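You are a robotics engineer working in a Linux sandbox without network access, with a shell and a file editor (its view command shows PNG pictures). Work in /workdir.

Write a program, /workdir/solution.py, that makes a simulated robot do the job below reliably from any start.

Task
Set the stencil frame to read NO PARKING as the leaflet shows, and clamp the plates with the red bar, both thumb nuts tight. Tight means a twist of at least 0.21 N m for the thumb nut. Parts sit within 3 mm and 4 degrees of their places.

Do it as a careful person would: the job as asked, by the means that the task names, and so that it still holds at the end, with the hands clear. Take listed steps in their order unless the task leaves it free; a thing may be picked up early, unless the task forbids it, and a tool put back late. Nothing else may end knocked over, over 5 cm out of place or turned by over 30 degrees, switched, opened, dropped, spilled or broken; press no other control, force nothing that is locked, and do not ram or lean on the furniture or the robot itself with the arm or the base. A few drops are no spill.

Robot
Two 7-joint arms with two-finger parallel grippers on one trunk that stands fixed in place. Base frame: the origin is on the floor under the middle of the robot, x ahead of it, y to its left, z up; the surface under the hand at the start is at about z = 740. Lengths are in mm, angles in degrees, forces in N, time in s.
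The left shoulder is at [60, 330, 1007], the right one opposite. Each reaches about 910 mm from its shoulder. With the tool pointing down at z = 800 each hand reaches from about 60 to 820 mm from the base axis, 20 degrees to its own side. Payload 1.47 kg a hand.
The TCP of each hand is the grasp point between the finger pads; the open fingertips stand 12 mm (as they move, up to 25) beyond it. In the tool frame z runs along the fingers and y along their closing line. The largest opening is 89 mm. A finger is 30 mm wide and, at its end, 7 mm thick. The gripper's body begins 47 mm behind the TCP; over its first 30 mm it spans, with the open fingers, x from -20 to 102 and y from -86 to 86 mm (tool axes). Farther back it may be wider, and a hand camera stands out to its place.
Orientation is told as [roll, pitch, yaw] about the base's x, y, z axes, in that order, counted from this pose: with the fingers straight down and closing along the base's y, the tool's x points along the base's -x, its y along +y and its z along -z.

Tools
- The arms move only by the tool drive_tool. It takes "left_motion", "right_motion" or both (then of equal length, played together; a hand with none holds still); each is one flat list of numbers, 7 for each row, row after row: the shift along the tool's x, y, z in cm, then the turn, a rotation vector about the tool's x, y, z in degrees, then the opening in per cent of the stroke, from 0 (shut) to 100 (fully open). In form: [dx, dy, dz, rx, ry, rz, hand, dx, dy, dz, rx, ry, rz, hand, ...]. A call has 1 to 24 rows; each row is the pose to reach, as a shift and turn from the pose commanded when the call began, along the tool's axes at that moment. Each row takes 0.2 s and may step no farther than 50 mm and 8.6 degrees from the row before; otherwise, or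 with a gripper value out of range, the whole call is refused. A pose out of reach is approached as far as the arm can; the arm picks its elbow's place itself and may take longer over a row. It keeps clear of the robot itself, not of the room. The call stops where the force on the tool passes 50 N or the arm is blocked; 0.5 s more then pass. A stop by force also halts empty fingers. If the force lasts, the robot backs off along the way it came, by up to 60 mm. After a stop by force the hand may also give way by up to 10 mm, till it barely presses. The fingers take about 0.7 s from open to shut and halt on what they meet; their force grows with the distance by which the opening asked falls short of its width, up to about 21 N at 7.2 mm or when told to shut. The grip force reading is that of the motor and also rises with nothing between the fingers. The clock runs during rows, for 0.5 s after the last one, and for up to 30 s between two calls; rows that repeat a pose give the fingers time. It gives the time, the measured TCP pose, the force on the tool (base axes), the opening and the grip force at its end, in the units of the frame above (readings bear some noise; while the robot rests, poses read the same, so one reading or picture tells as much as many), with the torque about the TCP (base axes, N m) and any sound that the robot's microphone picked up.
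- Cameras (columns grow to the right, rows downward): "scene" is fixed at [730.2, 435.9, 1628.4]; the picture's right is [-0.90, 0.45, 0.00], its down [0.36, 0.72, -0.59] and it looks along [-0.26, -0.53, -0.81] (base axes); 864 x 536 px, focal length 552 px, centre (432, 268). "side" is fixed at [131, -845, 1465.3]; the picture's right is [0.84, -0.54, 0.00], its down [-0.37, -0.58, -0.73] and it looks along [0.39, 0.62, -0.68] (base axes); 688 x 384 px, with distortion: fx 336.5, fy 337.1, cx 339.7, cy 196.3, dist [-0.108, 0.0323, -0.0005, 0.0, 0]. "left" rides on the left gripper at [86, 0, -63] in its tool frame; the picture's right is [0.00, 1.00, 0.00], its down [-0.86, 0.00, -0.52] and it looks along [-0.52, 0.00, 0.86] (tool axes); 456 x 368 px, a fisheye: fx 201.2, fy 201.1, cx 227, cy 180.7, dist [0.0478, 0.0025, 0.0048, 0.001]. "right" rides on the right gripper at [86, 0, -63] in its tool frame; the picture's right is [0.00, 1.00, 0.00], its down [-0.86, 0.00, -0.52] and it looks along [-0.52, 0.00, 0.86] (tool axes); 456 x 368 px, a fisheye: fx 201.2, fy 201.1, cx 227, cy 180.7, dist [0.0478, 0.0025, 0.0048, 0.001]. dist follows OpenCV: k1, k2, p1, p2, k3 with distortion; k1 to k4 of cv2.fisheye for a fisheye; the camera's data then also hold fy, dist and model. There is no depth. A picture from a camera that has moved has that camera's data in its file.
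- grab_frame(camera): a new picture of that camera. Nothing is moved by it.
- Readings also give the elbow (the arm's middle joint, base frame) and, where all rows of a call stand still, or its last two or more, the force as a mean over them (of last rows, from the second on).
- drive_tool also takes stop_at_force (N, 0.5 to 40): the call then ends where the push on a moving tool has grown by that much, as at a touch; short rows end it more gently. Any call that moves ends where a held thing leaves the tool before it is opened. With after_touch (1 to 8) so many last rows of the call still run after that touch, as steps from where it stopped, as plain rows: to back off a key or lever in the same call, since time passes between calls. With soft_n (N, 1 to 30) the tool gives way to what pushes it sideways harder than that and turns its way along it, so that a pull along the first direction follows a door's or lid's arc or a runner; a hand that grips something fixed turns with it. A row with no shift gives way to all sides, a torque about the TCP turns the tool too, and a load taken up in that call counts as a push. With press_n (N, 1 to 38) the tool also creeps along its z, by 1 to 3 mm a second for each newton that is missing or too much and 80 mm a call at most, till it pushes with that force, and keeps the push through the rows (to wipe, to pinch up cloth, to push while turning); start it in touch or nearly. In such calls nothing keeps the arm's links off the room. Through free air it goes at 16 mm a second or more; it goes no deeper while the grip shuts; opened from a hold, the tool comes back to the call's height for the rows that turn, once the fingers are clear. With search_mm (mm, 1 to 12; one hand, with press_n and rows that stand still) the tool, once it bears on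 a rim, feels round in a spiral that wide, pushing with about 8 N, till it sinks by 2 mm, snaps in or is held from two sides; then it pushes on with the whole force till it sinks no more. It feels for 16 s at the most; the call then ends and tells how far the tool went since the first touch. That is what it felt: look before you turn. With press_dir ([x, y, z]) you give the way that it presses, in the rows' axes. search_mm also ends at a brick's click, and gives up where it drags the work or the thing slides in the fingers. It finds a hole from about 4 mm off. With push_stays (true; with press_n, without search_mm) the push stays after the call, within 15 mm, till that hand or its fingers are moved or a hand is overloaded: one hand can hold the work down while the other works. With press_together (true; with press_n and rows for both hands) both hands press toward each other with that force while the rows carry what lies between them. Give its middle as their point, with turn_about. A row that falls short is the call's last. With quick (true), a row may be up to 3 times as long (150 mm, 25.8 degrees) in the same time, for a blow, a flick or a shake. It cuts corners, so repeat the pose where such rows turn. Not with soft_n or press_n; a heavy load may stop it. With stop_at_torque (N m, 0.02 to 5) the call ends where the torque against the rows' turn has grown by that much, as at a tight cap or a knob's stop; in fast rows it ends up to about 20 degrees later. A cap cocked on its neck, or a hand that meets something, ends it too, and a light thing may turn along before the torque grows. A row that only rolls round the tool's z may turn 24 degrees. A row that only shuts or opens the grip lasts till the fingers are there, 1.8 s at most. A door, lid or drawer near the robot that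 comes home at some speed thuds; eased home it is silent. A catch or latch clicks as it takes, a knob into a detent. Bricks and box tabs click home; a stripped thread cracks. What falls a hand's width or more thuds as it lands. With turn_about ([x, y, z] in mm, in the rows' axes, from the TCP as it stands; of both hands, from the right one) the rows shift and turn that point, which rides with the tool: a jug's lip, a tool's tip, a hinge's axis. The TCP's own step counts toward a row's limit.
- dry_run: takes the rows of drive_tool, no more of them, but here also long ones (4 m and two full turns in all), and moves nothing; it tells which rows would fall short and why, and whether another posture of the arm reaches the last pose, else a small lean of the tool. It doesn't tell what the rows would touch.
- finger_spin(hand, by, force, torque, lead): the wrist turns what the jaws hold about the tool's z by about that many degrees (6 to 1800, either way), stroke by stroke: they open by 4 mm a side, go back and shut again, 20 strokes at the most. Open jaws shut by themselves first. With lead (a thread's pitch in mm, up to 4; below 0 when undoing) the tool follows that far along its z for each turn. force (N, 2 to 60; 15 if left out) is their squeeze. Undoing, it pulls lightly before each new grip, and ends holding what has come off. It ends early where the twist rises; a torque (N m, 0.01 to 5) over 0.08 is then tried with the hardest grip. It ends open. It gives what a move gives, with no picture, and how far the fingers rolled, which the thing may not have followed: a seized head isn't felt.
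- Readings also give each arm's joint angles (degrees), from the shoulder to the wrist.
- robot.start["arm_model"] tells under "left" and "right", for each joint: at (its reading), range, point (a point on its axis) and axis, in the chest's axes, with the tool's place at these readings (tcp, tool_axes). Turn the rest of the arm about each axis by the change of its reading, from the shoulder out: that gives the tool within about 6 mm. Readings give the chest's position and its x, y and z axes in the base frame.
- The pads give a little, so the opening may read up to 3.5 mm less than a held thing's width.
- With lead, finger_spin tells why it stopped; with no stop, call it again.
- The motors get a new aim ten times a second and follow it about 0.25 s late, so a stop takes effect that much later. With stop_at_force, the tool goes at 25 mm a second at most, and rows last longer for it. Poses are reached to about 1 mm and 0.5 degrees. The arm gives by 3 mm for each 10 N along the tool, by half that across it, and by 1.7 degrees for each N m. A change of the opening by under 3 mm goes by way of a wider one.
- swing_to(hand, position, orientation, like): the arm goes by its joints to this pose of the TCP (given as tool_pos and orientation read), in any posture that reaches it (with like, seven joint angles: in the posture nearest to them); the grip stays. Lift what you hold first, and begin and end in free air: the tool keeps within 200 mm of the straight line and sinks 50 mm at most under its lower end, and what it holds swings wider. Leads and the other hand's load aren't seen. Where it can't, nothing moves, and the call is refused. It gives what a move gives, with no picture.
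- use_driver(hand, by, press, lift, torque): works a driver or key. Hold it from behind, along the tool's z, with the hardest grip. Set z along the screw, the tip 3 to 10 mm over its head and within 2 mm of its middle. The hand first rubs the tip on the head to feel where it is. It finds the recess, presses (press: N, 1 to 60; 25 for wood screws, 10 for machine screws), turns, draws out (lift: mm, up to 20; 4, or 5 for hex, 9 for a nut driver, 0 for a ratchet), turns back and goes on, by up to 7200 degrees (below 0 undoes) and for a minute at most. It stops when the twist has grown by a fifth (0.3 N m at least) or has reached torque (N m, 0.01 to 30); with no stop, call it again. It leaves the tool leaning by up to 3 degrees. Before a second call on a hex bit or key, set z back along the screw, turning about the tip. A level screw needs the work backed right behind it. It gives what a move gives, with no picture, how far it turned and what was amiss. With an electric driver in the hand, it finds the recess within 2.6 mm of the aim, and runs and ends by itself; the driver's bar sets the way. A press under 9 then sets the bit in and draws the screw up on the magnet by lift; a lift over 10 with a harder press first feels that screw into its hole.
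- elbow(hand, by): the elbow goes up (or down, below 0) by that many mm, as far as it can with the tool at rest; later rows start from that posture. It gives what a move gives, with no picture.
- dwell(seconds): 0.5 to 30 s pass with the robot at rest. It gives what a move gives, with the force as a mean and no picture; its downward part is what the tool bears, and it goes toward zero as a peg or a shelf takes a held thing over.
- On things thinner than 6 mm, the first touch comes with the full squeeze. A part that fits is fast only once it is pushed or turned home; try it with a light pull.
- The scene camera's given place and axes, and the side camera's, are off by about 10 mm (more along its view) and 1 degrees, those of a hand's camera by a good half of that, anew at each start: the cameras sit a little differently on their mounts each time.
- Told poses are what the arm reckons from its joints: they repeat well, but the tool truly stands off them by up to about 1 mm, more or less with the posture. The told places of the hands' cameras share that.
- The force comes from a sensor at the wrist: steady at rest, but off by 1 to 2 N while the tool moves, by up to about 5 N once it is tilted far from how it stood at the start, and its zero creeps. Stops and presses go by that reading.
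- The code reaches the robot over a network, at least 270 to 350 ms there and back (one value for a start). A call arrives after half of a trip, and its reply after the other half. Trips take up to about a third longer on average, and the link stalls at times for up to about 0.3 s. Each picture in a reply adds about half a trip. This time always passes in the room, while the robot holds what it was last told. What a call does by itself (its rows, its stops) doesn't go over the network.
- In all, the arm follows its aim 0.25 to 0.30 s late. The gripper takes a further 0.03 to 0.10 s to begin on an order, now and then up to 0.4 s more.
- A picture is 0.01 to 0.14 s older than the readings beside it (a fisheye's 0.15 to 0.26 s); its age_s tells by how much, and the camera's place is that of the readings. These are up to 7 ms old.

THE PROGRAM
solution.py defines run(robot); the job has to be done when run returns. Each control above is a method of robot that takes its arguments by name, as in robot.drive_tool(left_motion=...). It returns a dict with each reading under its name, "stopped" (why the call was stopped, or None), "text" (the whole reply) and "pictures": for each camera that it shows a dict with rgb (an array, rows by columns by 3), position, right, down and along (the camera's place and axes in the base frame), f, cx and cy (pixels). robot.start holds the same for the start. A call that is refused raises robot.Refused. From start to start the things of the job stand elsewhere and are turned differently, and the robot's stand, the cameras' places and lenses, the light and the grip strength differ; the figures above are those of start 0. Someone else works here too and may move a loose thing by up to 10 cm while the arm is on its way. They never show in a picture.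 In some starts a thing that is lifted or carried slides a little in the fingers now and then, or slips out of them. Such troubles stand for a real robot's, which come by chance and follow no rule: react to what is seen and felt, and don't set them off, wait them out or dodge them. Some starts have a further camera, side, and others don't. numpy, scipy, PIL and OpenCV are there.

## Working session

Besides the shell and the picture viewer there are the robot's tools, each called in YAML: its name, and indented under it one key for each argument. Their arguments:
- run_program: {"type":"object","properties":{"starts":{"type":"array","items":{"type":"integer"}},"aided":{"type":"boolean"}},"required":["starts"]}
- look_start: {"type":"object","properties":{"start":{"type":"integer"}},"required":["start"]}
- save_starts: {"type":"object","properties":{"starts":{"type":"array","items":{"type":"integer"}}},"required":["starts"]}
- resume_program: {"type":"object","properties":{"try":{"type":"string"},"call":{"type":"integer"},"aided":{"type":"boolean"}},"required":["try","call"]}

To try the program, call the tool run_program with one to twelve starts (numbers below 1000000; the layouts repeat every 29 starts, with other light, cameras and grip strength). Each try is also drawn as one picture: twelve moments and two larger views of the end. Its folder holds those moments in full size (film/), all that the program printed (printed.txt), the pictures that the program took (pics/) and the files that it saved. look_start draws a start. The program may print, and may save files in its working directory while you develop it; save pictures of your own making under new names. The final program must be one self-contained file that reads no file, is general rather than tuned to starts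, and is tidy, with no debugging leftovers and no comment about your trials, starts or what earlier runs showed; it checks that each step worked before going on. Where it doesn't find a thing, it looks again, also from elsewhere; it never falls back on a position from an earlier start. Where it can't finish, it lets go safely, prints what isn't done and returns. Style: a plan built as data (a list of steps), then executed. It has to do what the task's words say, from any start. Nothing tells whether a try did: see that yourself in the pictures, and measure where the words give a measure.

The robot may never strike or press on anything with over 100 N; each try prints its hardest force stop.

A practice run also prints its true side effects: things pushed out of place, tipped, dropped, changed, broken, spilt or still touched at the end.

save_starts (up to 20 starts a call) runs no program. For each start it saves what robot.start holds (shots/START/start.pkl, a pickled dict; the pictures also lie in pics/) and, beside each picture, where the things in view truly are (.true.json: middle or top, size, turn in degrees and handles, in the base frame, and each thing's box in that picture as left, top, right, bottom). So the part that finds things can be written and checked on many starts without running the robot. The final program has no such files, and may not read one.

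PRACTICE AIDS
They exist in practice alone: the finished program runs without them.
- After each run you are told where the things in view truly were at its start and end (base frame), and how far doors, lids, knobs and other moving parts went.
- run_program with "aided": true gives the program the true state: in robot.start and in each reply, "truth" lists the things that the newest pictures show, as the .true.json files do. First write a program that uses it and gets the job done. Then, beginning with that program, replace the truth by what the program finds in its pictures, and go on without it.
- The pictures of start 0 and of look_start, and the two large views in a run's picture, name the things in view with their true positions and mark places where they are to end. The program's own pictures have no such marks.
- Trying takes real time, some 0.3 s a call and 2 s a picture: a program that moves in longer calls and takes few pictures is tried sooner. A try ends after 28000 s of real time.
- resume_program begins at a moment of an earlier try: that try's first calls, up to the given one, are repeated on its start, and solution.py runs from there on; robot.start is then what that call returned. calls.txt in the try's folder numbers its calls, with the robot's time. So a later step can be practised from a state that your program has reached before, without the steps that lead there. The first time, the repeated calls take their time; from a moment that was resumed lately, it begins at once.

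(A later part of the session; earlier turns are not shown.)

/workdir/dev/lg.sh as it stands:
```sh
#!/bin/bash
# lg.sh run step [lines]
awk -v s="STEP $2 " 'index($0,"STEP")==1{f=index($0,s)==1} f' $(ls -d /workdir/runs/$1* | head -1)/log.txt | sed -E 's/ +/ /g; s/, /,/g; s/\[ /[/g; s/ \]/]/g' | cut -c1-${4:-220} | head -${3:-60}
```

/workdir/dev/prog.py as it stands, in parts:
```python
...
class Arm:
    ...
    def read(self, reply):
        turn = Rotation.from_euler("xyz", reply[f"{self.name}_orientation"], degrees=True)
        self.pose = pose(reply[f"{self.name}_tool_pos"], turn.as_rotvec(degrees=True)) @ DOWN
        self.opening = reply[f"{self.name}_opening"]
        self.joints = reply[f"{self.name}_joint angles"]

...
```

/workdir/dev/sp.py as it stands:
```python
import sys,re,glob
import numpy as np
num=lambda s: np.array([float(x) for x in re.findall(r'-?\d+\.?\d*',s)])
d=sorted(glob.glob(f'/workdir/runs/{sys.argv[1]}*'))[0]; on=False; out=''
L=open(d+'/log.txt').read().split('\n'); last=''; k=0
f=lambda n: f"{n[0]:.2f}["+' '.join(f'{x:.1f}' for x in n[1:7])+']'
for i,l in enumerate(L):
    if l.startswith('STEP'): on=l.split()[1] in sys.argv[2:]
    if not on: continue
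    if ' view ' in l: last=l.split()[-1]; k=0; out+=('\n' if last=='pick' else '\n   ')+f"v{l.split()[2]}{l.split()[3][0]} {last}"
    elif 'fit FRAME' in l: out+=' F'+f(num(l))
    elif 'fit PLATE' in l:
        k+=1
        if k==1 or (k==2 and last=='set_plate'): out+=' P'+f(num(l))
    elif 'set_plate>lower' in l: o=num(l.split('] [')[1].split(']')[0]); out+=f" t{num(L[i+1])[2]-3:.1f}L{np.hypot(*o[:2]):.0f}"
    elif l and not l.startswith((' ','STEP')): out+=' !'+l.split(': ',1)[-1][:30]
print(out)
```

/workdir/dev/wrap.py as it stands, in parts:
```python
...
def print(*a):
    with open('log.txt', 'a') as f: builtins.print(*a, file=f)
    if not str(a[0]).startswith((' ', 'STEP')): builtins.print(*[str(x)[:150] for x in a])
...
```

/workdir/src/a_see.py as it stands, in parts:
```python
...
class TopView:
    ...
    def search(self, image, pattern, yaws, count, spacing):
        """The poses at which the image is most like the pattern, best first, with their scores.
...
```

run_program:
  starts: [5,18,23,27,290,314,300,292,304,311,318,299]

```text
start 5: the program ran to its end; ended at 957 s after 341 calls; force stops 0; side effects: none; picture: runs/016_start5/film.png
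truly, at the start (base frame, mm): stencil frame middle [560.0, -144.0, 758.0], turned -89.0 degrees; letter n plate middle [716.0, 148.0, 750.0], turned 73.0 degrees; letter o plate middle [725.0, -298.0, 750.0], turned -75.0 degrees; blank plate middle [699.0, 25.0, 750.0], turned -61.0 degrees; letter p plate middle [576.0, 263.0, 750.0], turned 35.0 degrees; letter a plate middle [716.0, -400.0, 750.0], turned -73.0 degrees; letter r plate middle [701.0, 261.0, 750.0], turned 166.0 degrees; letter k plate middle [721.0, -86.0, 750.0], turned -100.0 degrees; letter i plate middle [621.0, -548.0, 750.0], turned -122.0 degrees; letter n plate middle [816.0, -427.0, 750.0], turned 164.0 degrees; letter g plate middle [727.0, -200.0, 750.0], turned -101.0 degrees; clamp bar middle [444.0, -77.0, 748.0], turned -89.0 degrees; thumb nut middle [498.0, 222.0, 749.0], turned 156.0 degrees; thumb nut middle [396.0, -284.0, 749.0], turned 75.0 degrees
truly, at the end (base frame, mm): stencil frame middle [558.0, -144.0, 758.0], turned -89.0 degrees; letter n plate middle [556.0, 85.0, 755.0], turned -90.0 degrees; letter o plate middle [557.0, 35.0, 755.0], turned -89.0 degrees; blank plate middle [557.0, -16.0, 755.0], turned -89.0 degrees; letter p plate middle [558.0, -68.0, 755.0], turned -90.0 degrees; letter a plate middle [558.0, -118.0, 755.0], turned -90.0 degrees; letter r plate middle [559.0, -169.0, 755.0], turned -90.0 degrees; letter k plate middle [559.0, -220.0, 755.0], turned -90.0 degrees; letter i plate middle [560.0, -271.0, 755.0], turned -90.0 degrees; letter n plate middle [560.0, -322.0, 755.0], turned -90.0 degrees; letter g plate middle [561.0, -374.0, 755.0], turned -90.0 degrees; clamp bar middle [524.0, -145.0, 755.0], turned -89.0 degrees; thumb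 nut middle [522.0, 127.0, 772.0], turned 63.0 degrees; thumb nut middle [527.0, -415.0, 772.0], turned -1.0 degrees
set plate 1, 'N': the move was stopped: stopped in row 1 (left hand): the held thing left the tool; the commanded pose is now the measured one
set plate 2, 'O': the plate does not lie in its pocket
set plate 9, 'N': the move was stopped: stopped in row 16 (right hand): the held thing left the tool; the commanded pose is now the measured one
set plate 9, 'N': the part does not lie where it was seen
check the text: a plate is amiss
check the text: the move was stopped: stopped in row 1 (right hand): the held thing left the tool; the commanded pose is now the measured one
ALL DONE calls 341 t=956.4 real=2194

start 18: the program ran to its end; ended at 939 s after 304 calls; force stops 0; side effects: none; picture: runs/016_start18/film.png
truly, at the start (base frame, mm): stencil frame middle [447.0, -143.0, 758.0], turned -88.0 degrees; letter n plate middle [645.0, 248.0, 750.0], turned 88.0 degrees; letter o plate middle [589.0, -319.0, 750.0], turned 124.0 degrees; blank plate middle [589.0, 81.0, 750.0], turned 54.0 degrees; letter p plate middle [510.0, 212.0, 750.0], turned -87.0 degrees; letter a plate middle [575.0, -470.0, 750.0], turned -137.0 degrees; letter r plate middle [447.0, 314.0, 750.0], turned 130.0 degrees; letter k plate middle [592.0, -30.0, 750.0], turned -72.0 degrees; letter i plate middle [448.0, -536.0, 750.0], turned 29.0 degrees; letter n plate middle [584.0, -609.0, 750.0], turned 35.0 degrees; letter g plate middle [651.0, -185.0, 750.0], turned -12.0 degrees; clamp bar middle [345.0, -93.0, 748.0], turned -91.0 degrees; thumb nut middle [296.0, 86.0, 749.0], turned -178.0 degrees; thumb nut middle [351.0, -455.0,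 749.0], turned -160.0 degrees
truly, at the end (base frame, mm): stencil frame middle [446.0, -143.0, 758.0], turned -88.0 degrees; letter n plate middle [438.0, 86.0, 755.0], turned -88.0 degrees; letter o plate middle [440.0, 36.0, 755.0], turned -88.0 degrees; blank plate middle [442.0, -15.0, 755.0], turned -88.0 degrees; letter p plate middle [444.0, -67.0, 755.0], turned -88.0 degrees; letter a plate middle [445.0, -117.0, 755.0], turned -88.0 degrees; letter r plate middle [446.0, -168.0, 755.0], turned -88.0 degrees; letter k plate middle [448.0, -219.0, 755.0], turned -88.0 degrees; letter i plate middle [450.0, -270.0, 755.0], turned -88.0 degrees; letter n plate middle [451.0, -320.0, 755.0], turned -88.0 degrees; letter g plate middle [453.0, -372.0, 755.0], turned -88.0 degrees; clamp bar middle [412.0, -144.0, 755.0], turned -88.0 degrees; thumb nut middle [403.0, 127.0, 772.0], turned -82.0 degrees; thumb nut middle [420.0, -414.0, 772.0], turned 141.0 degrees
set plate 1, 'N': the move was stopped: stopped in row 11 (left hand): the held thing left the tool; the commanded pose is now the measured one
set plate 1, 'N': the part does not lie where it was seen
set plate 6, 'R': the move was stopped: stopped in row 11 (left hand): the held thing left the tool; the commanded pose is now the measured one
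set plate 6, 'R': the part does not lie where it was seen
ALL DONE calls 304 t=938.8 real=2235

start 23: the program ran to its end; ended at 892 s after 293 calls; force stops 0; side effects: none; picture: runs/016_start23/film.png
truly, at the start (base frame, mm): stencil frame middle [395.0, -73.0, 758.0], turned -93.0 degrees; letter n plate middle [512.0, 311.0, 750.0], turned -4.0 degrees; letter o plate middle [543.0, -232.0, 750.0], turned -90.0 degrees; blank plate middle [547.0, 58.0, 750.0], turned -101.0 degrees; letter p plate middle [387.0, 314.0, 750.0], turned 161.0 degrees; letter a plate middle [600.0, -310.0, 750.0], turned -81.0 degrees; letter r plate middle [666.0, 207.0, 750.0], turned -161.0 degrees; letter k plate middle [560.0, -35.0, 750.0], turned -102.0 degrees; letter i plate middle [565.0, -406.0, 750.0], turned 41.0 degrees; letter n plate middle [424.0, -512.0, 750.0], turned 137.0 degrees; letter g plate middle [529.0, -144.0, 750.0], turned 8.0 degrees; clamp bar middle [289.0, -57.0, 748.0], turned -89.0 degrees; thumb nut middle [289.0, 331.0, 749.0], turned -5.0 degrees; thumb nut middle [321.0, -477.0, 749.0], turned 73.0 degrees; leaflet middle [793.0, -113.0, 873.0], turned -83.0 degrees
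truly, at the end (base frame, mm): stencil frame middle [395.0, -73.0, 758.0], turned -93.0 degrees; letter n plate middle [407.0, 156.0, 755.0], turned -93.0 degrees; letter o plate middle [404.0, 105.0, 755.0], turned -93.0 degrees; blank plate middle [401.0, 54.0, 755.0], turned -93.0 degrees; letter p plate middle [398.0, 3.0, 755.0], turned -93.0 degrees; letter a plate middle [396.0, -48.0, 755.0], turned -93.0 degrees; letter r plate middle [394.0, -99.0, 755.0], turned -93.0 degrees; letter k plate middle [391.0, -150.0, 755.0], turned -93.0 degrees; letter i plate middle [389.0, -200.0, 755.0], turned -93.0 degrees; letter n plate middle [386.0, -251.0, 755.0], turned -93.0 degrees; letter g plate middle [383.0, -302.0, 755.0], turned -93.0 degrees; clamp bar middle [361.0, -72.0, 755.0], turned -93.0 degrees; thumb nut middle [374.0, 199.0, 772.0], turned -113.0 degrees; thumb nut middle [347.0, -342.0, 772.0], turned 9.0 degrees
set plate 2, 'O': the move was stopped: stopped in row 1 (right hand): the held thing left the tool; the commanded pose is now the measured one
set plate 2, 'O': the part does not lie where it was seen
set plate 8, 'I': the move was stopped: stopped in row 7 (right hand): the held thing left the tool; the commanded pose is now the measured one
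set plate 8, 'I': the part does not lie where it was seen
ALL DONE calls 293 t=891.3 real=2141

start 27: the program ran to its end; ended at 848 s after 275 calls; force stops 0; side effects: none; picture: runs/016_start27/film.png
truly, at the start (base frame, mm): stencil frame middle [459.0, -114.0, 758.0], turned -92.0 degrees; letter n plate middle [618.0, 163.0, 750.0], turned 109.0 degrees; letter o plate middle [634.0, -254.0, 750.0], turned -65.0 degrees; blank plate middle [632.0, 23.0, 750.0], turned -99.0 degrees; letter p plate middle [378.0, 341.0, 750.0], turned 108.0 degrees; letter a plate middle [586.0, -400.0, 750.0], turned 29.0 degrees; letter r plate middle [619.0, 285.0, 750.0], turned 41.0 degrees; letter k plate middle [593.0, -48.0, 750.0], turned -90.0 degrees; letter i plate middle [359.0, -517.0, 750.0], turned 104.0 degrees; letter n plate middle [581.0, -549.0, 750.0], turned 61.0 degrees; letter g plate middle [586.0, -131.0, 750.0], turned 1.0 degrees; clamp bar middle [344.0, -58.0, 748.0], turned -92.0 degrees; thumb nut middle [288.0, 78.0, 749.0], turned -103.0 degrees; thumb nut middle [441.0, -486.0, 749.0], turned -19.0 degrees
truly, at the end (base frame, mm): stencil frame middle [456.0, -113.0, 758.0], turned -91.0 degrees; letter n plate middle [463.0, 116.0, 755.0], turned -92.0 degrees; letter o plate middle [461.0, 66.0, 755.0], turned -91.0 degrees; blank plate middle [460.0, 15.0, 755.0], turned -91.0 degrees; letter p plate middle [459.0, -37.0, 755.0], turned -92.0 degrees; letter a plate middle [457.0, -88.0, 755.0], turned -91.0 degrees; letter r plate middle [456.0, -139.0, 755.0], turned -91.0 degrees; letter k plate middle [455.0, -189.0, 755.0], turned -91.0 degrees; letter i plate middle [454.0, -240.0, 755.0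], turned -92.0 degrees; letter n plate middle [452.0, -292.0, 755.0], turned -92.0 degrees; letter g plate middle [451.0, -342.0, 755.0], turned -92.0 degrees; clamp bar middle [423.0, -113.0, 755.0], turned -91.0 degrees; thumb nut middle [429.0, 159.0, 772.0], turned -128.0 degrees; thumb nut middle [415.0, -383.0, 772.0], turned -77.0 degrees
set plate 2, 'O': the part does not lie where it was seen
ALL DONE calls 275 t=848.3 real=1973

start 290: the program ran to its end; ended at 904 s after 311 calls; force stops 0; side effects: none; picture: runs/016_start290/film.png
truly, at the start (base frame, mm): stencil frame middle [388.0, -145.0, 758.0], turned -92.0 degrees; letter n plate middle [511.0, 211.0, 750.0], turned 176.0 degrees; letter o plate middle [514.0, -256.0, 750.0], turned -91.0 degrees; blank plate middle [732.0, 123.0, 750.0], turned 80.0 degrees; letter p plate middle [354.0, 286.0, 750.0], turned -20.0 degrees; letter a plate middle [571.0, -357.0, 750.0], turned -94.0 degrees; letter r plate middle [589.0, 58.0, 750.0], turned 21.0 degrees; letter k plate middle [563.0, -85.0, 750.0], turned -85.0 degrees; letter i plate middle [392.0, -566.0, 750.0], turned -48.0 degrees; letter n plate middle [651.0, -470.0, 750.0], turned -1.0 degrees; letter g plate middle [521.0, -169.0, 750.0], turned 78.0 degrees; clamp bar middle [287.0, -134.0, 748.0], turned -92.0 degrees; thumb nut middle [234.0, 31.0, 749.0], turned 154.0 degrees; thumb nut middle [499.0, -520.0, 749.0], turned -150.0 degrees; leaflet middle [781.0, -164.0, 873.0], turned -80.0 degrees
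truly, at the end (base frame, mm): stencil frame middle [385.0, -143.0, 758.0], turned -92.0 degrees; letter n plate middle [392.0, 86.0, 755.0], turned -92.0 degrees; letter o plate middle [390.0, 35.0, 755.0], turned -91.0 degrees; blank plate middle [388.0, -15.0, 755.0], turned -92.0 degrees; letter p plate middle [387.0, -66.0, 755.0], turned -92.0 degrees; letter a plate middle [386.0, -117.0, 755.0], turned -92.0 degrees; letter r plate middle [383.0, -168.0, 755.0], turned -92.0 degrees; letter k plate middle [382.0, -219.0, 755.0], turned -92.0 degrees; letter i plate middle [380.0, -271.0, 755.0], turned -92.0 degrees; letter n plate middle [379.0, -321.0, 755.0], turned -91.0 degrees; letter g plate middle [378.0, -372.0, 755.0], turned -92.0 degrees; clamp bar middle [350.0, -142.0, 755.0], turned -92.0 degrees; thumb nut middle [359.0, 129.0, 772.0], turned 89.0 degrees; thumb nut middle [342.0, -413.0, 772.0], turned 159.0 degrees
set plate 4, 'P': the move was stopped: stopped in row 1 (left hand): the held thing left the tool; the commanded pose is now the measured one
set plate 9, 'N': the move was stopped: stopped in row 2 (right hand): the held thing left the tool; the commanded pose is now the measured one
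set plate 9, 'N': the part does not lie where it was seen
ALL DONE calls 311 t=903.4 real=2022

start 314: the program ran to its end; ended at 956 s after 287 calls; force stops 0; side effects: none; picture: runs/016_start314/film.png
truly, at the start (base frame, mm): stencil frame middle [383.0, -2.0, 758.0], turned 92.0 degrees; letter n plate middle [592.0, 281.0, 750.0], turned -124.0 degrees; letter o plate middle [575.0, -211.0, 750.0], turned -86.0 degrees; blank plate middle [548.0, 108.0, 750.0], turned -108.0 degrees; letter p plate middle [446.0, 402.0, 750.0], turned -158.0 degrees; letter a plate middle [570.0, -298.0, 750.0], turned -77.0 degrees; letter r plate middle [340.0, 381.0, 750.0], turned 156.0 degrees; letter k plate middle [564.0, 11.0, 750.0], turned -102.0 degrees; letter i plate middle [406.0, -429.0, 750.0], turned 11.0 degrees; letter n plate middle [540.0, -416.0, 750.0], turned 32.0 degrees; letter g plate middle [581.0, -88.0, 750.0], turned 126.0 degrees; clamp bar middle [286.0, 0.0, 748.0], turned -89.0 degrees; thumb nut middle [230.0, 51.0, 749.0], turned 101.0 degrees; thumb nut middle [314.0, -427.0, 749.0], turned -42.0 degrees; leaflet middle [790.0, -43.0, 873.0], turned -79.0 degrees
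truly, at the end (base frame, mm): stencil frame middle [381.0, 0.0, 758.0], turned 92.0 degrees; letter n plate middle [376.0, 178.0, 755.0], turned 92.0 degrees; letter o plate middle [387.0, -179.0, 755.0], turned 92.0 degrees; blank plate middle [385.0, -128.0, 755.0], turned 92.0 degrees; letter p plate middle [384.0, -77.0, 755.0], turned 92.0 degrees; letter a plate middle [382.0, -26.0, 755.0], turned 92.0 degrees; letter r plate middle [381.0, 25.0, 755.0], turned 92.0 degrees; letter k plate middle [379.0, 76.0, 755.0], turned 92.0 degrees; letter i plate middle [377.0, 127.0, 755.0], turned 92.0 degrees; letter n plate middle [389.0, -229.0, 755.0], turned 92.0 degrees; letter g plate middle [375.0, 229.0, 755.0], turned 92.0 degrees; clamp bar middle [416.0, 0.0, 755.0], turned -88.0 degrees; thumb nut middle [407.0, 272.0, 772.0], turned 48.0 degrees; thumb nut middle [424.0, -270.0, 772.0], turned 146.0 degrees
set plate 8, 'I': the fingers closed on nothing
set plate 8, 'I': the part does not lie where it was seen
ALL DONE calls 287 t=955.6 real=2113

start 300: the program ran to its end; ended at 899 s after 308 calls; force stops 0; side effects: none; picture: runs/016_start300/film.png
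truly, at the start (base frame, mm): stencil frame middle [565.0, -68.0, 758.0], turned -89.0 degrees; letter n plate middle [736.0, 187.0, 750.0], turned -94.0 degrees; letter o plate middle [723.0, -223.0, 750.0], turned 54.0 degrees; blank plate middle [728.0, 106.0, 750.0], turned -94.0 degrees; letter p plate middle [774.0, 325.0, 750.0], turned 143.0 degrees; letter a plate middle [841.0, -387.0, 750.0], turned 22.0 degrees; letter r plate middle [592.0, 325.0, 750.0], turned -168.0 degrees; letter k plate middle [757.0, 1.0, 750.0], turned 175.0 degrees; letter i plate middle [522.0, -448.0, 750.0], turned -105.0 degrees; letter n plate middle [692.0, -349.0, 750.0], turned -88.0 degrees; letter g plate middle [736.0, -104.0, 750.0], turned -90.0 degrees; clamp bar middle [454.0, -56.0, 748.0], turned -93.0 degrees; thumb nut middle [486.0, 270.0, 749.0], turned 32.0 degrees; thumb nut middle [681.0, -411.0, 749.0], turned -129.0 degrees
truly, at the end (base frame, mm): stencil frame middle [564.0, -68.0, 758.0], turned -89.0 degrees; letter n plate middle [559.0, 162.0, 755.0], turned -89.0 degrees; letter o plate middle [560.0, 111.0, 755.0], turned -89.0 degrees; blank plate middle [561.0, 60.0, 755.0], turned -89.0 degrees; letter p plate middle [563.0, 9.0, 755.0], turned -89.0 degrees; letter a plate middle [564.0, -43.0, 755.0], turned -89.0 degrees; letter r plate middle [565.0, -93.0, 755.0], turned -89.0 degrees; letter k plate middle [566.0, -144.0, 755.0], turned -89.0 degrees; letter i plate middle [567.0, -195.0, 755.0], turned -89.0 degrees; letter n plate middle [568.0, -246.0, 755.0], turned -89.0 degrees; letter g plate middle [568.0, -297.0, 755.0], turned -89.0 degrees; clamp bar middle [531.0, -69.0, 755.0], turned -89.0 degrees; thumb nut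 middle [524.0, 202.0, 772.0], turned -43.0 degrees; thumb nut middle [535.0, -340.0, 772.0], turned 156.0 degrees
ALL DONE calls 308 t=898.9 real=2115

start 292: the program ran to its end; ended at 910 s after 301 calls; force stops 0; side effects: none; picture: runs/016_start292/film.png
truly, at the start (base frame, mm): stencil frame middle [524.0, 24.0, 758.0], turned -90.0 degrees; letter n plate middle [646.0, 239.0, 750.0], turned -107.0 degrees; letter o plate middle [668.0, -105.0, 750.0], turned -87.0 degrees; blank plate middle [659.0, 89.0, 750.0], turned -95.0 degrees; letter p plate middle [379.0, 344.0, 750.0], turned 72.0 degrees; letter a plate middle [403.0, -433.0, 750.0], turned -176.0 degrees; letter r plate middle [758.0, 394.0, 750.0], turned -102.0 degrees; letter k plate middle [692.0, -209.0, 750.0], turned 139.0 degrees; letter i plate middle [511.0, -463.0, 750.0], turned 127.0 degrees; letter n plate middle [789.0, -332.0, 750.0], turned -29.0 degrees; letter g plate middle [671.0, -4.0, 750.0], turned 54.0 degrees; clamp bar middle [378.0, -1.0, 748.0], turned -86.0 degrees; thumb nut middle [528.0, 423.0, 749.0], turned -28.0 degrees; thumb nut middle [628.0, -336.0, 749.0], turned 52.0 degrees
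truly, at the end (base frame, mm): stencil frame middle [521.0, 22.0, 758.0], turned -89.0 degrees; letter n plate middle [519.0, 252.0, 755.0], turned -89.0 degrees; letter o plate middle [519.0, 202.0, 755.0], turned -89.0 degrees; blank plate middle [520.0, 150.0, 755.0], turned -90.0 degrees; letter p plate middle [520.0, 99.0, 755.0], turned -90.0 degrees; letter a plate middle [521.0, 49.0, 755.0], turned -89.0 degrees; letter r plate middle [521.0, -3.0, 755.0], turned -89.0 degrees; letter k plate middle [522.0, -53.0, 755.0], turned -89.0 degrees; letter i plate middle [522.0, -104.0, 755.0], turned -89.0 degrees; letter n plate middle [523.0, -156.0, 755.0], turned -90.0 degrees; letter g plate middle [524.0, -207.0, 755.0], turned -89.0 degrees; clamp bar middle [487.0, 22.0, 755.0], turned -89.0 degrees; thumb nut middle [484.0, 293.0, 772.0], turned -119.0 degrees; thumb nut middle [490.0, -249.0, 772.0], turned 10.0 degrees
ALL DONE calls 301 t=909.5 real=2121

start 304: the program ran to its end; ended at 960 s after 340 calls; force stops 0; side effects: none; picture: runs/016_start304/film.png
truly, at the start (base frame, mm): stencil frame middle [503.0, -63.0, 758.0], turned -86.0 degrees; letter n plate middle [704.0, 174.0, 750.0], turned -95.0 degrees; letter o plate middle [646.0, -264.0, 750.0], turned -170.0 degrees; blank plate middle [696.0, 84.0, 750.0], turned -97.0 degrees; letter p plate middle [527.0, 311.0, 750.0], turned -76.0 degrees; letter a plate middle [670.0, -399.0, 750.0], turned 164.0 degrees; letter r plate middle [695.0, 291.0, 750.0], turned -174.0 degrees; letter k plate middle [638.0, 11.0, 750.0], turned -94.0 degrees; letter i plate middle [526.0, -495.0, 750.0], turned -14.0 degrees; letter n plate middle [771.0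, -333.0, 750.0], turned 75.0 degrees; letter g plate middle [650.0, -85.0, 750.0], turned -66.0 degrees; clamp bar middle [393.0, -85.0, 748.0], turned -92.0 degrees; thumb nut middle [348.0, 318.0, 749.0], turned 20.0 degrees; thumb nut middle [339.0, -196.0, 749.0], turned -31.0 degrees; leaflet middle [893.0, -2.0, 873.0], turned -82.0 degrees
truly, at the end (base frame, mm): stencil frame middle [501.0, -64.0, 758.0], turned -86.0 degrees; letter n plate middle [485.0, 165.0, 755.0], turned -86.0 degrees; letter o plate middle [488.0, 114.0, 755.0], turned -86.0 degrees; blank plate middle [492.0, 63.0, 755.0], turned -86.0 degrees; letter p plate middle [496.0, 13.0, 755.0], turned -86.0 degrees; letter a plate middle [500.0, -38.0, 755.0], turned -86.0 degrees; letter r plate middle [503.0, -90.0, 755.0], turned -86.0 degrees; letter k plate middle [507.0, -140.0, 755.0], turned -86.0 degrees; letter i plate middle [511.0, -192.0, 755.0], turned -86.0 degrees; letter n plate middle [514.0, -242.0, 755.0], turned -86.0 degrees; letter g plate middle [518.0, -293.0, 755.0], turned -86.0 degrees; clamp bar middle [467.0, -67.0, 755.0], turned -86.0 degrees; thumb nut middle [448.0, 204.0, 772.0], turned -107.0 degrees; thumb nut middle [487.0, -337.0, 772.0], turned 78.0 degrees
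set plate 1, 'N': the move was stopped: stopped in row 1 (left hand): the held thing left the tool; the commanded pose is now the measured one
set plate 1, 'N': the fingers met something
set plate 4, 'P': the move was stopped: stopped in row 2 (left hand): the held thing left the tool; the commanded pose is now the measured one
set plate 4, 'P': the part does not lie where it was seen
set plate 5, 'A': the move was stopped: stopped in row 1 (right hand): the held thing left the tool; the commanded pose is now the measured one
set plate 5, 'A': the move was stopped: stopped in row 14 (right hand): the held thing left the tool; the commanded pose is now the measured one
set plate 5, 'A': the part does not lie where it was seen
ALL DONE calls 340 t=959.8 real=2342

start 311: the program ran to its end; ended at 848 s after 271 calls; force stops 0; side effects: none; picture: runs/016_start311/film.png
truly, at the start (base frame, mm): stencil frame middle [402.0, -113.0, 758.0], turned -88.0 degrees; letter n plate middle [554.0, 130.0, 750.0], turned -107.0 degrees; letter o plate middle [551.0, -213.0, 750.0], turned -78.0 degrees; blank plate middle [534.0, 33.0, 750.0], turned -77.0 degrees; letter p plate middle [459.0, 347.0, 750.0], turned -114.0 degrees; letter a plate middle [560.0, -312.0, 750.0], turned -93.0 degrees; letter r plate middle [337.0, 254.0, 750.0], turned -108.0 degrees; letter k plate middle [587.0, 242.0, 750.0], turned -119.0 degrees; letter i plate middle [528.0, -494.0, 750.0], turned 133.0 degrees; letter n plate middle [683.0, -338.0, 750.0], turned -56.0 degrees; letter g plate middle [540.0, -94.0, 750.0], turned 111.0 degrees; clamp bar middle [274.0, -118.0, 748.0], turned -96.0 degrees; thumb nut middle [252.0, 229.0, 749.0], turned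 121.0 degrees; thumb nut middle [330.0, -460.0, 749.0], turned 150.0 degrees; leaflet middle [725.0, -29.0, 873.0], turned -88.0 degrees
truly, at the end (base frame, mm): stencil frame middle [401.0, -113.0, 758.0], turned -88.0 degrees; letter n plate middle [394.0, 117.0, 755.0], turned -88.0 degrees; letter o plate middle [396.0, 65.0, 755.0], turned -88.0 degrees; blank plate middle [397.0, 14.0, 755.0], turned -88.0 degrees; letter p plate middle [399.0, -36.0, 755.0], turned -88.0 degrees; letter a plate middle [400.0, -87.0, 755.0], turned -88.0 degrees; letter r plate middle [401.0, -138.0, 755.0], turned -88.0 degrees; letter k plate middle [404.0, -190.0, 755.0], turned -88.0 degrees; letter i plate middle [405.0, -240.0, 755.0], turned -88.0 degrees; letter n plate middle [407.0, -291.0, 755.0], turned -88.0 degrees; letter g plate middle [409.0, -342.0, 755.0], turned -88.0 degrees; clamp bar middle [367.0, -114.0, 755.0], turned -88.0 degrees; thumb nut middle [358.0, 157.0, 772.0], turned -133.0 degrees; thumb nut middle [376.0, -385.0, 772.0], turned 101.0 degrees
ALL DONE calls 271 t=848.1 real=2029

start 318: the program ran to its end; ended at 849 s after 275 calls; force stops 0; side effects: none; picture: runs/016_start318/film.png
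truly, at the start (base frame, mm): stencil frame middle [517.0, -124.0, 758.0], turned -89.0 degrees; letter n plate middle [644.0, 110.0, 750.0], turned -92.0 degrees; letter o plate middle [647.0, -472.0, 750.0], turned -1.0 degrees; blank plate middle [699.0, -95.0, 750.0], turned -95.0 degrees; letter p plate middle [508.0, 272.0, 750.0], turned 175.0 degrees; letter a plate middle [674.0, -315.0, 750.0], turned 97.0 degrees; letter r plate middle [667.0, 252.0, 750.0], turned -104.0 degrees; letter k plate middle [371.0, -231.0, 750.0], turned 101.0 degrees; letter i plate middle [396.0, -481.0, 750.0], turned -150.0 degrees; letter n plate middle [395.0, -329.0, 750.0], turned -147.0 degrees; letter g plate middle [647.0, -193.0, 750.0], turned -80.0 degrees; clamp bar middle [369.0, 155.0, 748.0], turned 91.0 degrees; thumb nut middle [422.0, 227.0, 749.0], turned -144.0 degrees; thumb nut middle [512.0, -467.0, 749.0], turned -131.0 degrees
truly, at the end (base frame, mm): stencil frame middle [516.0, -125.0, 758.0], turned -89.0 degrees; letter n plate middle [513.0, 105.0, 755.0], turned -89.0 degrees; letter o plate middle [514.0, 53.0, 755.0], turned -89.0 degrees; blank plate middle [515.0, 3.0, 755.0], turned -89.0 degrees; letter p plate middle [515.0, -48.0, 755.0], turned -89.0 degrees; letter a plate middle [516.0, -99.0, 755.0], turned -89.0 degrees; letter r plate middle [517.0, -150.0, 755.0], turned -89.0 degrees; letter k plate middle [518.0, -201.0, 755.0], turned -89.0 degrees; letter i plate middle [519.0, -252.0, 755.0], turned -89.0 degrees; letter n plate middle [519.0, -303.0, 755.0], turned -89.0 degrees; letter g plate middle [520.0, -354.0, 755.0], turned -89.0 degrees; clamp bar middle [483.0, -125.0, 755.0], turned 91.0 degrees; thumb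 nut middle [478.0, 146.0, 772.0], turned 145.0 degrees; thumb nut middle [487.0, -396.0, 772.0], turned 180.0 degrees
ALL DONE calls 275 t=849.2 real=1940

start 299: the program ran to its end; ended at 893 s after 289 calls; force stops 0; side effects: none; picture: runs/016_start299/film.png
truly, at the start (base frame, mm): stencil frame middle [471.0, -35.0, 758.0], turned -87.0 degrees; letter n plate middle [641.0, 93.0, 750.0], turned -105.0 degrees; letter o plate middle [606.0, -221.0, 750.0], turned -74.0 degrees; blank plate middle [664.0, 325.0, 750.0], turned 72.0 degrees; letter p plate middle [422.0, 360.0, 750.0], turned -2.0 degrees; letter a plate middle [725.0, -317.0, 750.0], turned -115.0 degrees; letter r plate middle [629.0, 210.0, 750.0], turned -111.0 degrees; letter k plate middle [635.0, 5.0, 750.0], turned -87.0 degrees; letter i plate middle [396.0, -464.0, 750.0], turned 24.0 degrees; letter n plate middle [764.0, -441.0, 750.0], turned 82.0 degrees; letter g plate middle [611.0, -70.0, 750.0], turned -82.0 degrees; clamp bar middle [361.0, -24.0, 748.0], turned 93.0 degrees; thumb nut middle [512.0, 420.0, 749.0], turned 32.0 degrees; thumb nut middle [486.0, -407.0, 749.0], turned -153.0 degrees
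truly, at the end (base frame, mm): stencil frame middle [470.0, -35.0, 758.0], turned -87.0 degrees; letter n plate middle [458.0, 195.0, 755.0], turned -87.0 degrees; letter o plate middle [460.0, 144.0, 755.0], turned -87.0 degrees; blank plate middle [463.0, 93.0, 755.0], turned -87.0 degrees; letter p plate middle [466.0, 42.0, 755.0], turned -86.0 degrees; letter a plate middle [469.0, -9.0, 755.0], turned -87.0 degrees; letter r plate middle [471.0, -60.0, 755.0], turned -87.0 degrees; letter k plate middle [475.0, -111.0, 755.0], turned -87.0 degrees; letter i plate middle [478.0, -162.0, 755.0], turned -87.0 degrees; letter n plate middle [480.0, -213.0, 755.0], turned -87.0 degrees; letter g plate middle [483.0, -263.0, 755.0], turned -87.0 degrees; clamp bar middle [436.0, -37.0, 755.0], turned 93.0 degrees; thumb nut middle [421.0, 234.0, 772.0], turned -73.0 degrees; thumb nut middle [452.0, -307.0, 772.0], turned 10.0 degrees
set plate 2, 'O': the part does not lie where it was seen
ALL DONE calls 289 t=893.2 real=2166
```

```bash
cd /workdir/dev; cat > t23.py <<'E'
import glob,re,sys,numpy as np
np.set_printoptions(precision=1,suppress=True)
def G(l):
    m=re.search(r' ([lr]) (\[[^\]]*\]) (\[[^\]]*\]) F(\[[^\]]*\]).* o([\d.]+)/([\d.]+)',l); p=eval(m[2]); o=eval(m[3])
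    return np.r_[p[2],np.hypot(*o[:2]),float(m[5]),float(m[6])]
for run in sys.argv[1:]:
  ok=[]
  for d in sorted(glob.glob(f'/workdir/runs/{run}*')):
    L=open(d+'/log.txt').read().split('\n'); g=None; n=0
    for i,l in enumerate(L):
        if 'pick>take>set_grip' in l: g=G(l); ok.append(g); n+=1
        if re.match(r'  c\d+ t',l) and 'left the tool' in l: print(d.split('/')[-1],'pick',n,g,l.split()[3],re.search(r'row \d+',l)[0],G(l))
  ok=np.array(ok); k=(ok[:,2]<5)&(ok[:,2]>1); print(run,k.sum(),np.percentile(ok[k],[5,50,95],axis=0).round(1).tolist())
E
python3 t23.py 014 015 016
```

```text
014_start1 pick 10 [772.9   0.2   2.9  25.3] go>travel>follow row 2 [817.7   0.3   0.   22.5]
014_start4 pick 6 [774.1   0.1   2.8  21.7] park>travel>follow row 1 [823.2   0.2  14.    0.1]
014_start4 pick 12 [773.4   0.1   2.8  21.5] lay_bar>follow row 1 [816.5   0.1   0.   19.5]
014 140 [[772.2, 0.0, 2.7, 18.2], [773.4, 0.2, 2.8, 24.9], [780.4, 10.4, 2.9, 25.5]]
015_start15 pick 8 [776.   19.8   2.7  21.7] go>travel>follow row 1 [820.2  19.8   0.   19.7]
015_start5 pick 4 [773.5   0.1   2.9  25.1] go>travel>follow row 1 [818.7   0.2   0.   22.5]
015_start8 pick 3 [772.7   0.4   2.9  25. ] go>travel>follow row 6 [821.9   0.2   0.   22.9]
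015 139 [[772.2, 0.1, 2.7, 21.3], [773.4, 0.2, 2.8, 25.0], [780.6, 15.6, 3.0, 25.6]]
016_start18 pick 1 [773.3   0.2   2.8  25.1] go>travel>follow row 11 [820.    0.2   0.   22.3]
016_start18 pick 7 [773.1   0.2   2.8  25.2] go>travel>follow row 11 [818.6   0.3   0.   23. ]
016_start23 pick 2 [773.1   0.2   3.   25.3] park>travel>follow row 1 [823.4   0.6  14.1   0.1]
016_start23 pick 9 [773.6   0.    3.   24.8] go>travel>follow row 7 [818.9   0.1   0.   22.7]
016_start290 pick 4 [773.5   0.    2.8  24.6] go>travel>follow row 1 [819.    0.1   0.   22.7]
016_start290 pick 10 [777.    0.1   2.8  25.2] go>travel>follow row 2 [820.6   0.3   0.   22.9]
016_start304 pick 1 [773.3   0.1   2.9  24.7] go>travel>follow row 1 [816.5   0.    0.   20. ]
016_start304 pick 7 [773.2   0.    2.9  25.3] go>travel>follow row 2 [818.1   0.1   0.   22.6]
016_start304 pick 9 [772.2   0.2   2.9  24.3] park>travel>follow row 1 [823.3   0.6  14.1   0.2]
016_start304 pick 10 [772.5   0.3   2.9  25.2] go>travel>follow row 14 [819.9   0.1   0.   22.8]
016_start5 pick 1 [773.2   0.1   2.9  25.3] go>travel>follow row 1 [818.3   0.1   0.   22.8]
016_start5 pick 11 [775.3  15.2   2.9  25.1] go>travel>follow row 16 [825.5  15.2   0.   23. ]
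016_start5 pick 14 [782.3   5.8   2.9  24.8] go>travel>follow row 1 [827.9   5.7   0.   20.3]
016 135 [[772.2, 0.0, 2.7, 17.3], [773.3, 0.2, 2.8, 25.0], [775.9, 11.5, 3.0, 25.5]]
```

```bash
cd /workdir/dev && python3 sp.py 016_start5 3 10 12 | cut -c1-200; cat > t24.py <<'E'
import glob,re,sys,numpy as np
num=lambda s: np.array([float(x) for x in re.findall(r'-?\d+\.?\d*',s)])
for d in sorted(glob.glob(f'/workdir/runs/{sys.argv[1]}*')):
    L=open(d+'/log.txt').read().split('\n'); o=''
    for i,l in enumerate(L):
        if ' view ' in l and 'carry' in l: o+=' '+l.split()[3][0]
        if 'touch_down>lower' in l: o+=f"{num(L[i+1])[2]-3:.1f},"
        if 'thread_nut>press' in l: o+='P'
    print(d.split('start')[1],o.replace(', ',' '))
E
python3 t24.py 016; awk '/view .* check_text/{f=1} /amiss/{exit} f&&/fit|view/' ../runs/016_start5/log.txt | sed -E 's/ +/ /g; s/ at\[.*//' | tail -17 | awk 'NR<3||NR%3==0'
```

```text
v14r pick P1.00[3.2 -2.4 -0.3 0.0 -0.1 -0.5]
   v15r carry P0.84[0.0 -0.2 1.6 -0.1 -2.2 0.1] F1.00[0.3 -6.5 -0.1 -0.0 -0.3 -0.8] F1.00[0.3 -6.5 -0.1 -0.0 -0.3 -0.8]
   v16r set_plate P0.30[6.3 -0.4 10.2 3.1 0.2 7.6] P0.95[-0.2 -3.3 3.3 -3.3 0.5 -1.7] !the plate does not lie in its 
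v17l pick P0.65[1.2 3.8 -0.0 -0.0 -0.0 -0.1]
   v18l carry P0.98[0.5 -0.5 0.7 0.5 -0.3 0.1] F0.98[2.0 2.9 -0.1 -0.0 0.2 0.7] F0.98[2.0 2.9 -0.1 -0.0 0.2 0.7]
   v19l set_plate P0.96[-0.1 0.9 1.5 -0.3 0.4 0.5] P0.96[-0.1 0.9 1.5 -0.3 0.4 0.5]
v38r pick P1.00[-6.1 1.8 -0.3 0.1 0.0 0.9] !the move was stopped: stopped 
v39r pick P0.00[0.0 0.0 0.0 0.0 0.0 0.0]
   v40r look_round !the part does not lie where it
v41r pick P0.73[-1.8 0.3 -0.0 -0.0 0.0 3.0]
   v42r carry P0.91[-0.0 2.3 -0.1 0.3 -0.5 -0.4] F0.95[-0.2 2.5 -0.2 0.0 0.1 -0.0] F0.94[-0.2 2.5 -0.2 0.0 0.1 -0.0]
   v43r set_plate P1.00[0.0 -0.2 -0.3 -0.4 0.5 -0.2] P1.00[0.0 -0.2 -0.3 -0.4 0.5 -0.1]
   v47l check_text F0.94[0.6 -1.5 0.8 0.0 -0.1 0.6] F0.93[0.6 -1.5 0.8 0.0 -0.1 0.6] P0.94[0.8 -0.3 1.1 -0.7 -0.1 -0.5]
   v48r check_text F0.82[3.5 -0.6 -0.5 0.0 -0.0 -0.4] F0.83[3.5 -0.6 -0.5 0.0 -0.0 -0.4] P0.83[0.4 -0.1 1.1 1.6 -1.1 -0.6] !a plate is amiss
v49r pick P0.84[-1.8 3.6 -0.0 0.0 0.0 -3.3] !the move was stopped: stopped 
v50r pick P0.60[5.2 5.5 0.0 -0.0 -0.0 0.2]
   v51r carry P1.00[-0.8 2.4 -0.4 -0.3 -0.7 -0.2] F0.90[-1.3 1.9 -0.4 -0.0 0.2 0.1] F0.90[-1.3 1.9 -0.4 -0.0 0.2 0.1]
   v52r set_plate P1.00[-0.5 -0.3 0.4 -0.1 1.4 -0.7] P1.00[-0.5 -0.3 0.4 -0.1 1.4 -0.7]
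   v53l check_text F0.91[-1.3 -1.0 0.6 0.0 -0.0 0.6] F0.90[-1.3 -1.0 0.6 0.0 -0.0 0.6] P0.91[0.7 -0.3 1.0 -0.7 0.1 -0.4]
   v54r check_text F0.91[2.1 -0.4 -0.9 0.0 -0.1 -0.3] F0.91[2.1 -0.4 -0.9 0.0 -0.1 -0.3] P0.96[1.2 -0.1 1.2 1.2 1.1 -0.5]
18  l0.8 r-0.6 l1.4 l1.0 r3.6,-2.1 l0.5 r-1.1 r0.2 r-1.5 r3.0,2.7,3.0,-0.0 lP rPP
23  l1.6 r0.0 l1.4 l0.8 r0.2 l1.1 r0.1 r1.0 r-0.1 r1.0 lP rP
27  l1.5 r0.4 l2.0 l1.0 r0.4 l1.8 r0.3 r0.5 r0.6 r0.8 lP r
290  l1.3 r1.3 l2.2,2.2,8.3,2.7 l2.0,2.0,7.9,1.9 r0.9 l1.8 r1.1 r2.0,2.0,7.8,2.0 r1.9 r1.5 l r
292  l1.0 r-0.3 l0.8 l1.1 r-0.9 l l1.3 r-0.6 r-0.5 r r0.8 r1.7 lP rPP
299  l1.2 r l1.0 l0.7 l1.0 r-0.3 l0.8 l1.1 r1.8 r-0.3 r0.1 l r
300  l l0.2 r0.9 l l0.9 l0.5 r-0.7 l0.1 r-0.5 r-0.2 r-0.1 r r-0.5 lPP rP
304  l l1.0 r0.0 l l1.2 l2.0 r-0.2 l0.7 r0.5 r0.4 r0.5 r0.8 l rP
311  l1.2 r3.6,0.7 l0.6 l0.4 r0.8 l1.2 l0.2 r-0.1 r0.8 r0.3 lP r
314  r0.3 r0.1 l0.8 l0.3 r0.1 l0.3 l-0.1 r0.4 l0.4 l0.9 rP lPP
318  l1.4 r0.8 r0.9 l0.9 r0.6 l1.5 r1.1 r1.5 r0.1 r0.6 l r
5  l1.6 r4.7,6.0,7.1,8.9,3.3 l1.1 l1.8 l0.5 r-0.3 l8.3,8.2,2.5 r1.7 r0.2 r-0.8 r4.6,-1.0 r-0.9 lP r
 fit FRAME 0.82 d[ 3.5 -0.64 -0.54 0.01 -0.03 -0.4 ]
 fit FRAME 0.83 d[ 3.5 -0.61 -0.48 0.01 -0.02 -0.4 ]
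 fit PLATE 0.83 d[ 0.36 -0.1 1.09 1.61 -1.1 -0.61]
 fit PLATE 0.00 d[ 0. 0. 0. 0. -0. 0.]
 fit PLATE 1.00 d[-0.63 0.49 1.71 3.42 0.26 0.33]
 fit PLATE 1.00 d[ 0.24 0.45 0.12 1.92 1.76 -0.01]
 fit PLATE 1.00 d[ 1.63 0.55 -0.65 1.39 0.83 0.03]
```

```bash
cd /workdir/dev && python3 lv.py 016_start5 13 15 16 40 48 49; ./lg.sh 016_start5 3 22 190 | grep -v "miss\|fit PL" | head -12
```

```text
STEP 3 set plate 2,'O' after call 43 t=91.3 real=163
 c44 t93.2 elbow go>park>travel l [599.4,84.6,824.1] [-0.4,1.5,-89.4] F[0.0,0.5,0.0] T[-0.08,0.01,0.01] o14.1/0.0 q[44 36 -24 95 15 54 106] 
 TEXT left hand out of reach,approached as far as the arm can: row 1
 c45 t97.9 drive park>travel>follow l [389.8,429.2,909.1] [-0.1,0.5,136.8] F[0.3,0.4,-0.2] T[-0.06,0.05,0.01] o14.1/0.1 q[16 -24 -32 147 -15 54 -48] 
 c46 t100.5 drive go>travel>follow r [765.7,-283.9,818.2] [-0.1,0.2,104.4] F[-0.5,0.0,-0.4] T[0.01,-0.08,0.01] o21.6/0.1 q[2 61 3 48 -3 71 80] 
 c47 view 14 right pick
 c48 t104.3 drive pick>take>lower r [764.4,-288.2,773.6] [-0.1,0.1,103.9] F[0.2,0.2,0.3] T[-0.03,0.02,0.0] o21.6/0.1 q[2 63 3 51 -3 65 81] 
 c49 t106.0 drive pick>take>set_grip r [764.6,-287.9,773.2] [-0.1,0.1,103.9] F[0.2,0.3,-0.5] T[-0.04,0.05,-0.01] o2.9/24.7 q[2 64 3 51 -3 66 81] 
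 c50 t107.4 drive lift>move>follow r [764.2,-287.8,817.4] [-0.1,0.1,103.9] F[-0.3,0.0,-1.1] T[0.02,-0.06,0.0] o2.9/25.6 q[2 60 3 50 -2 70 80] 
```

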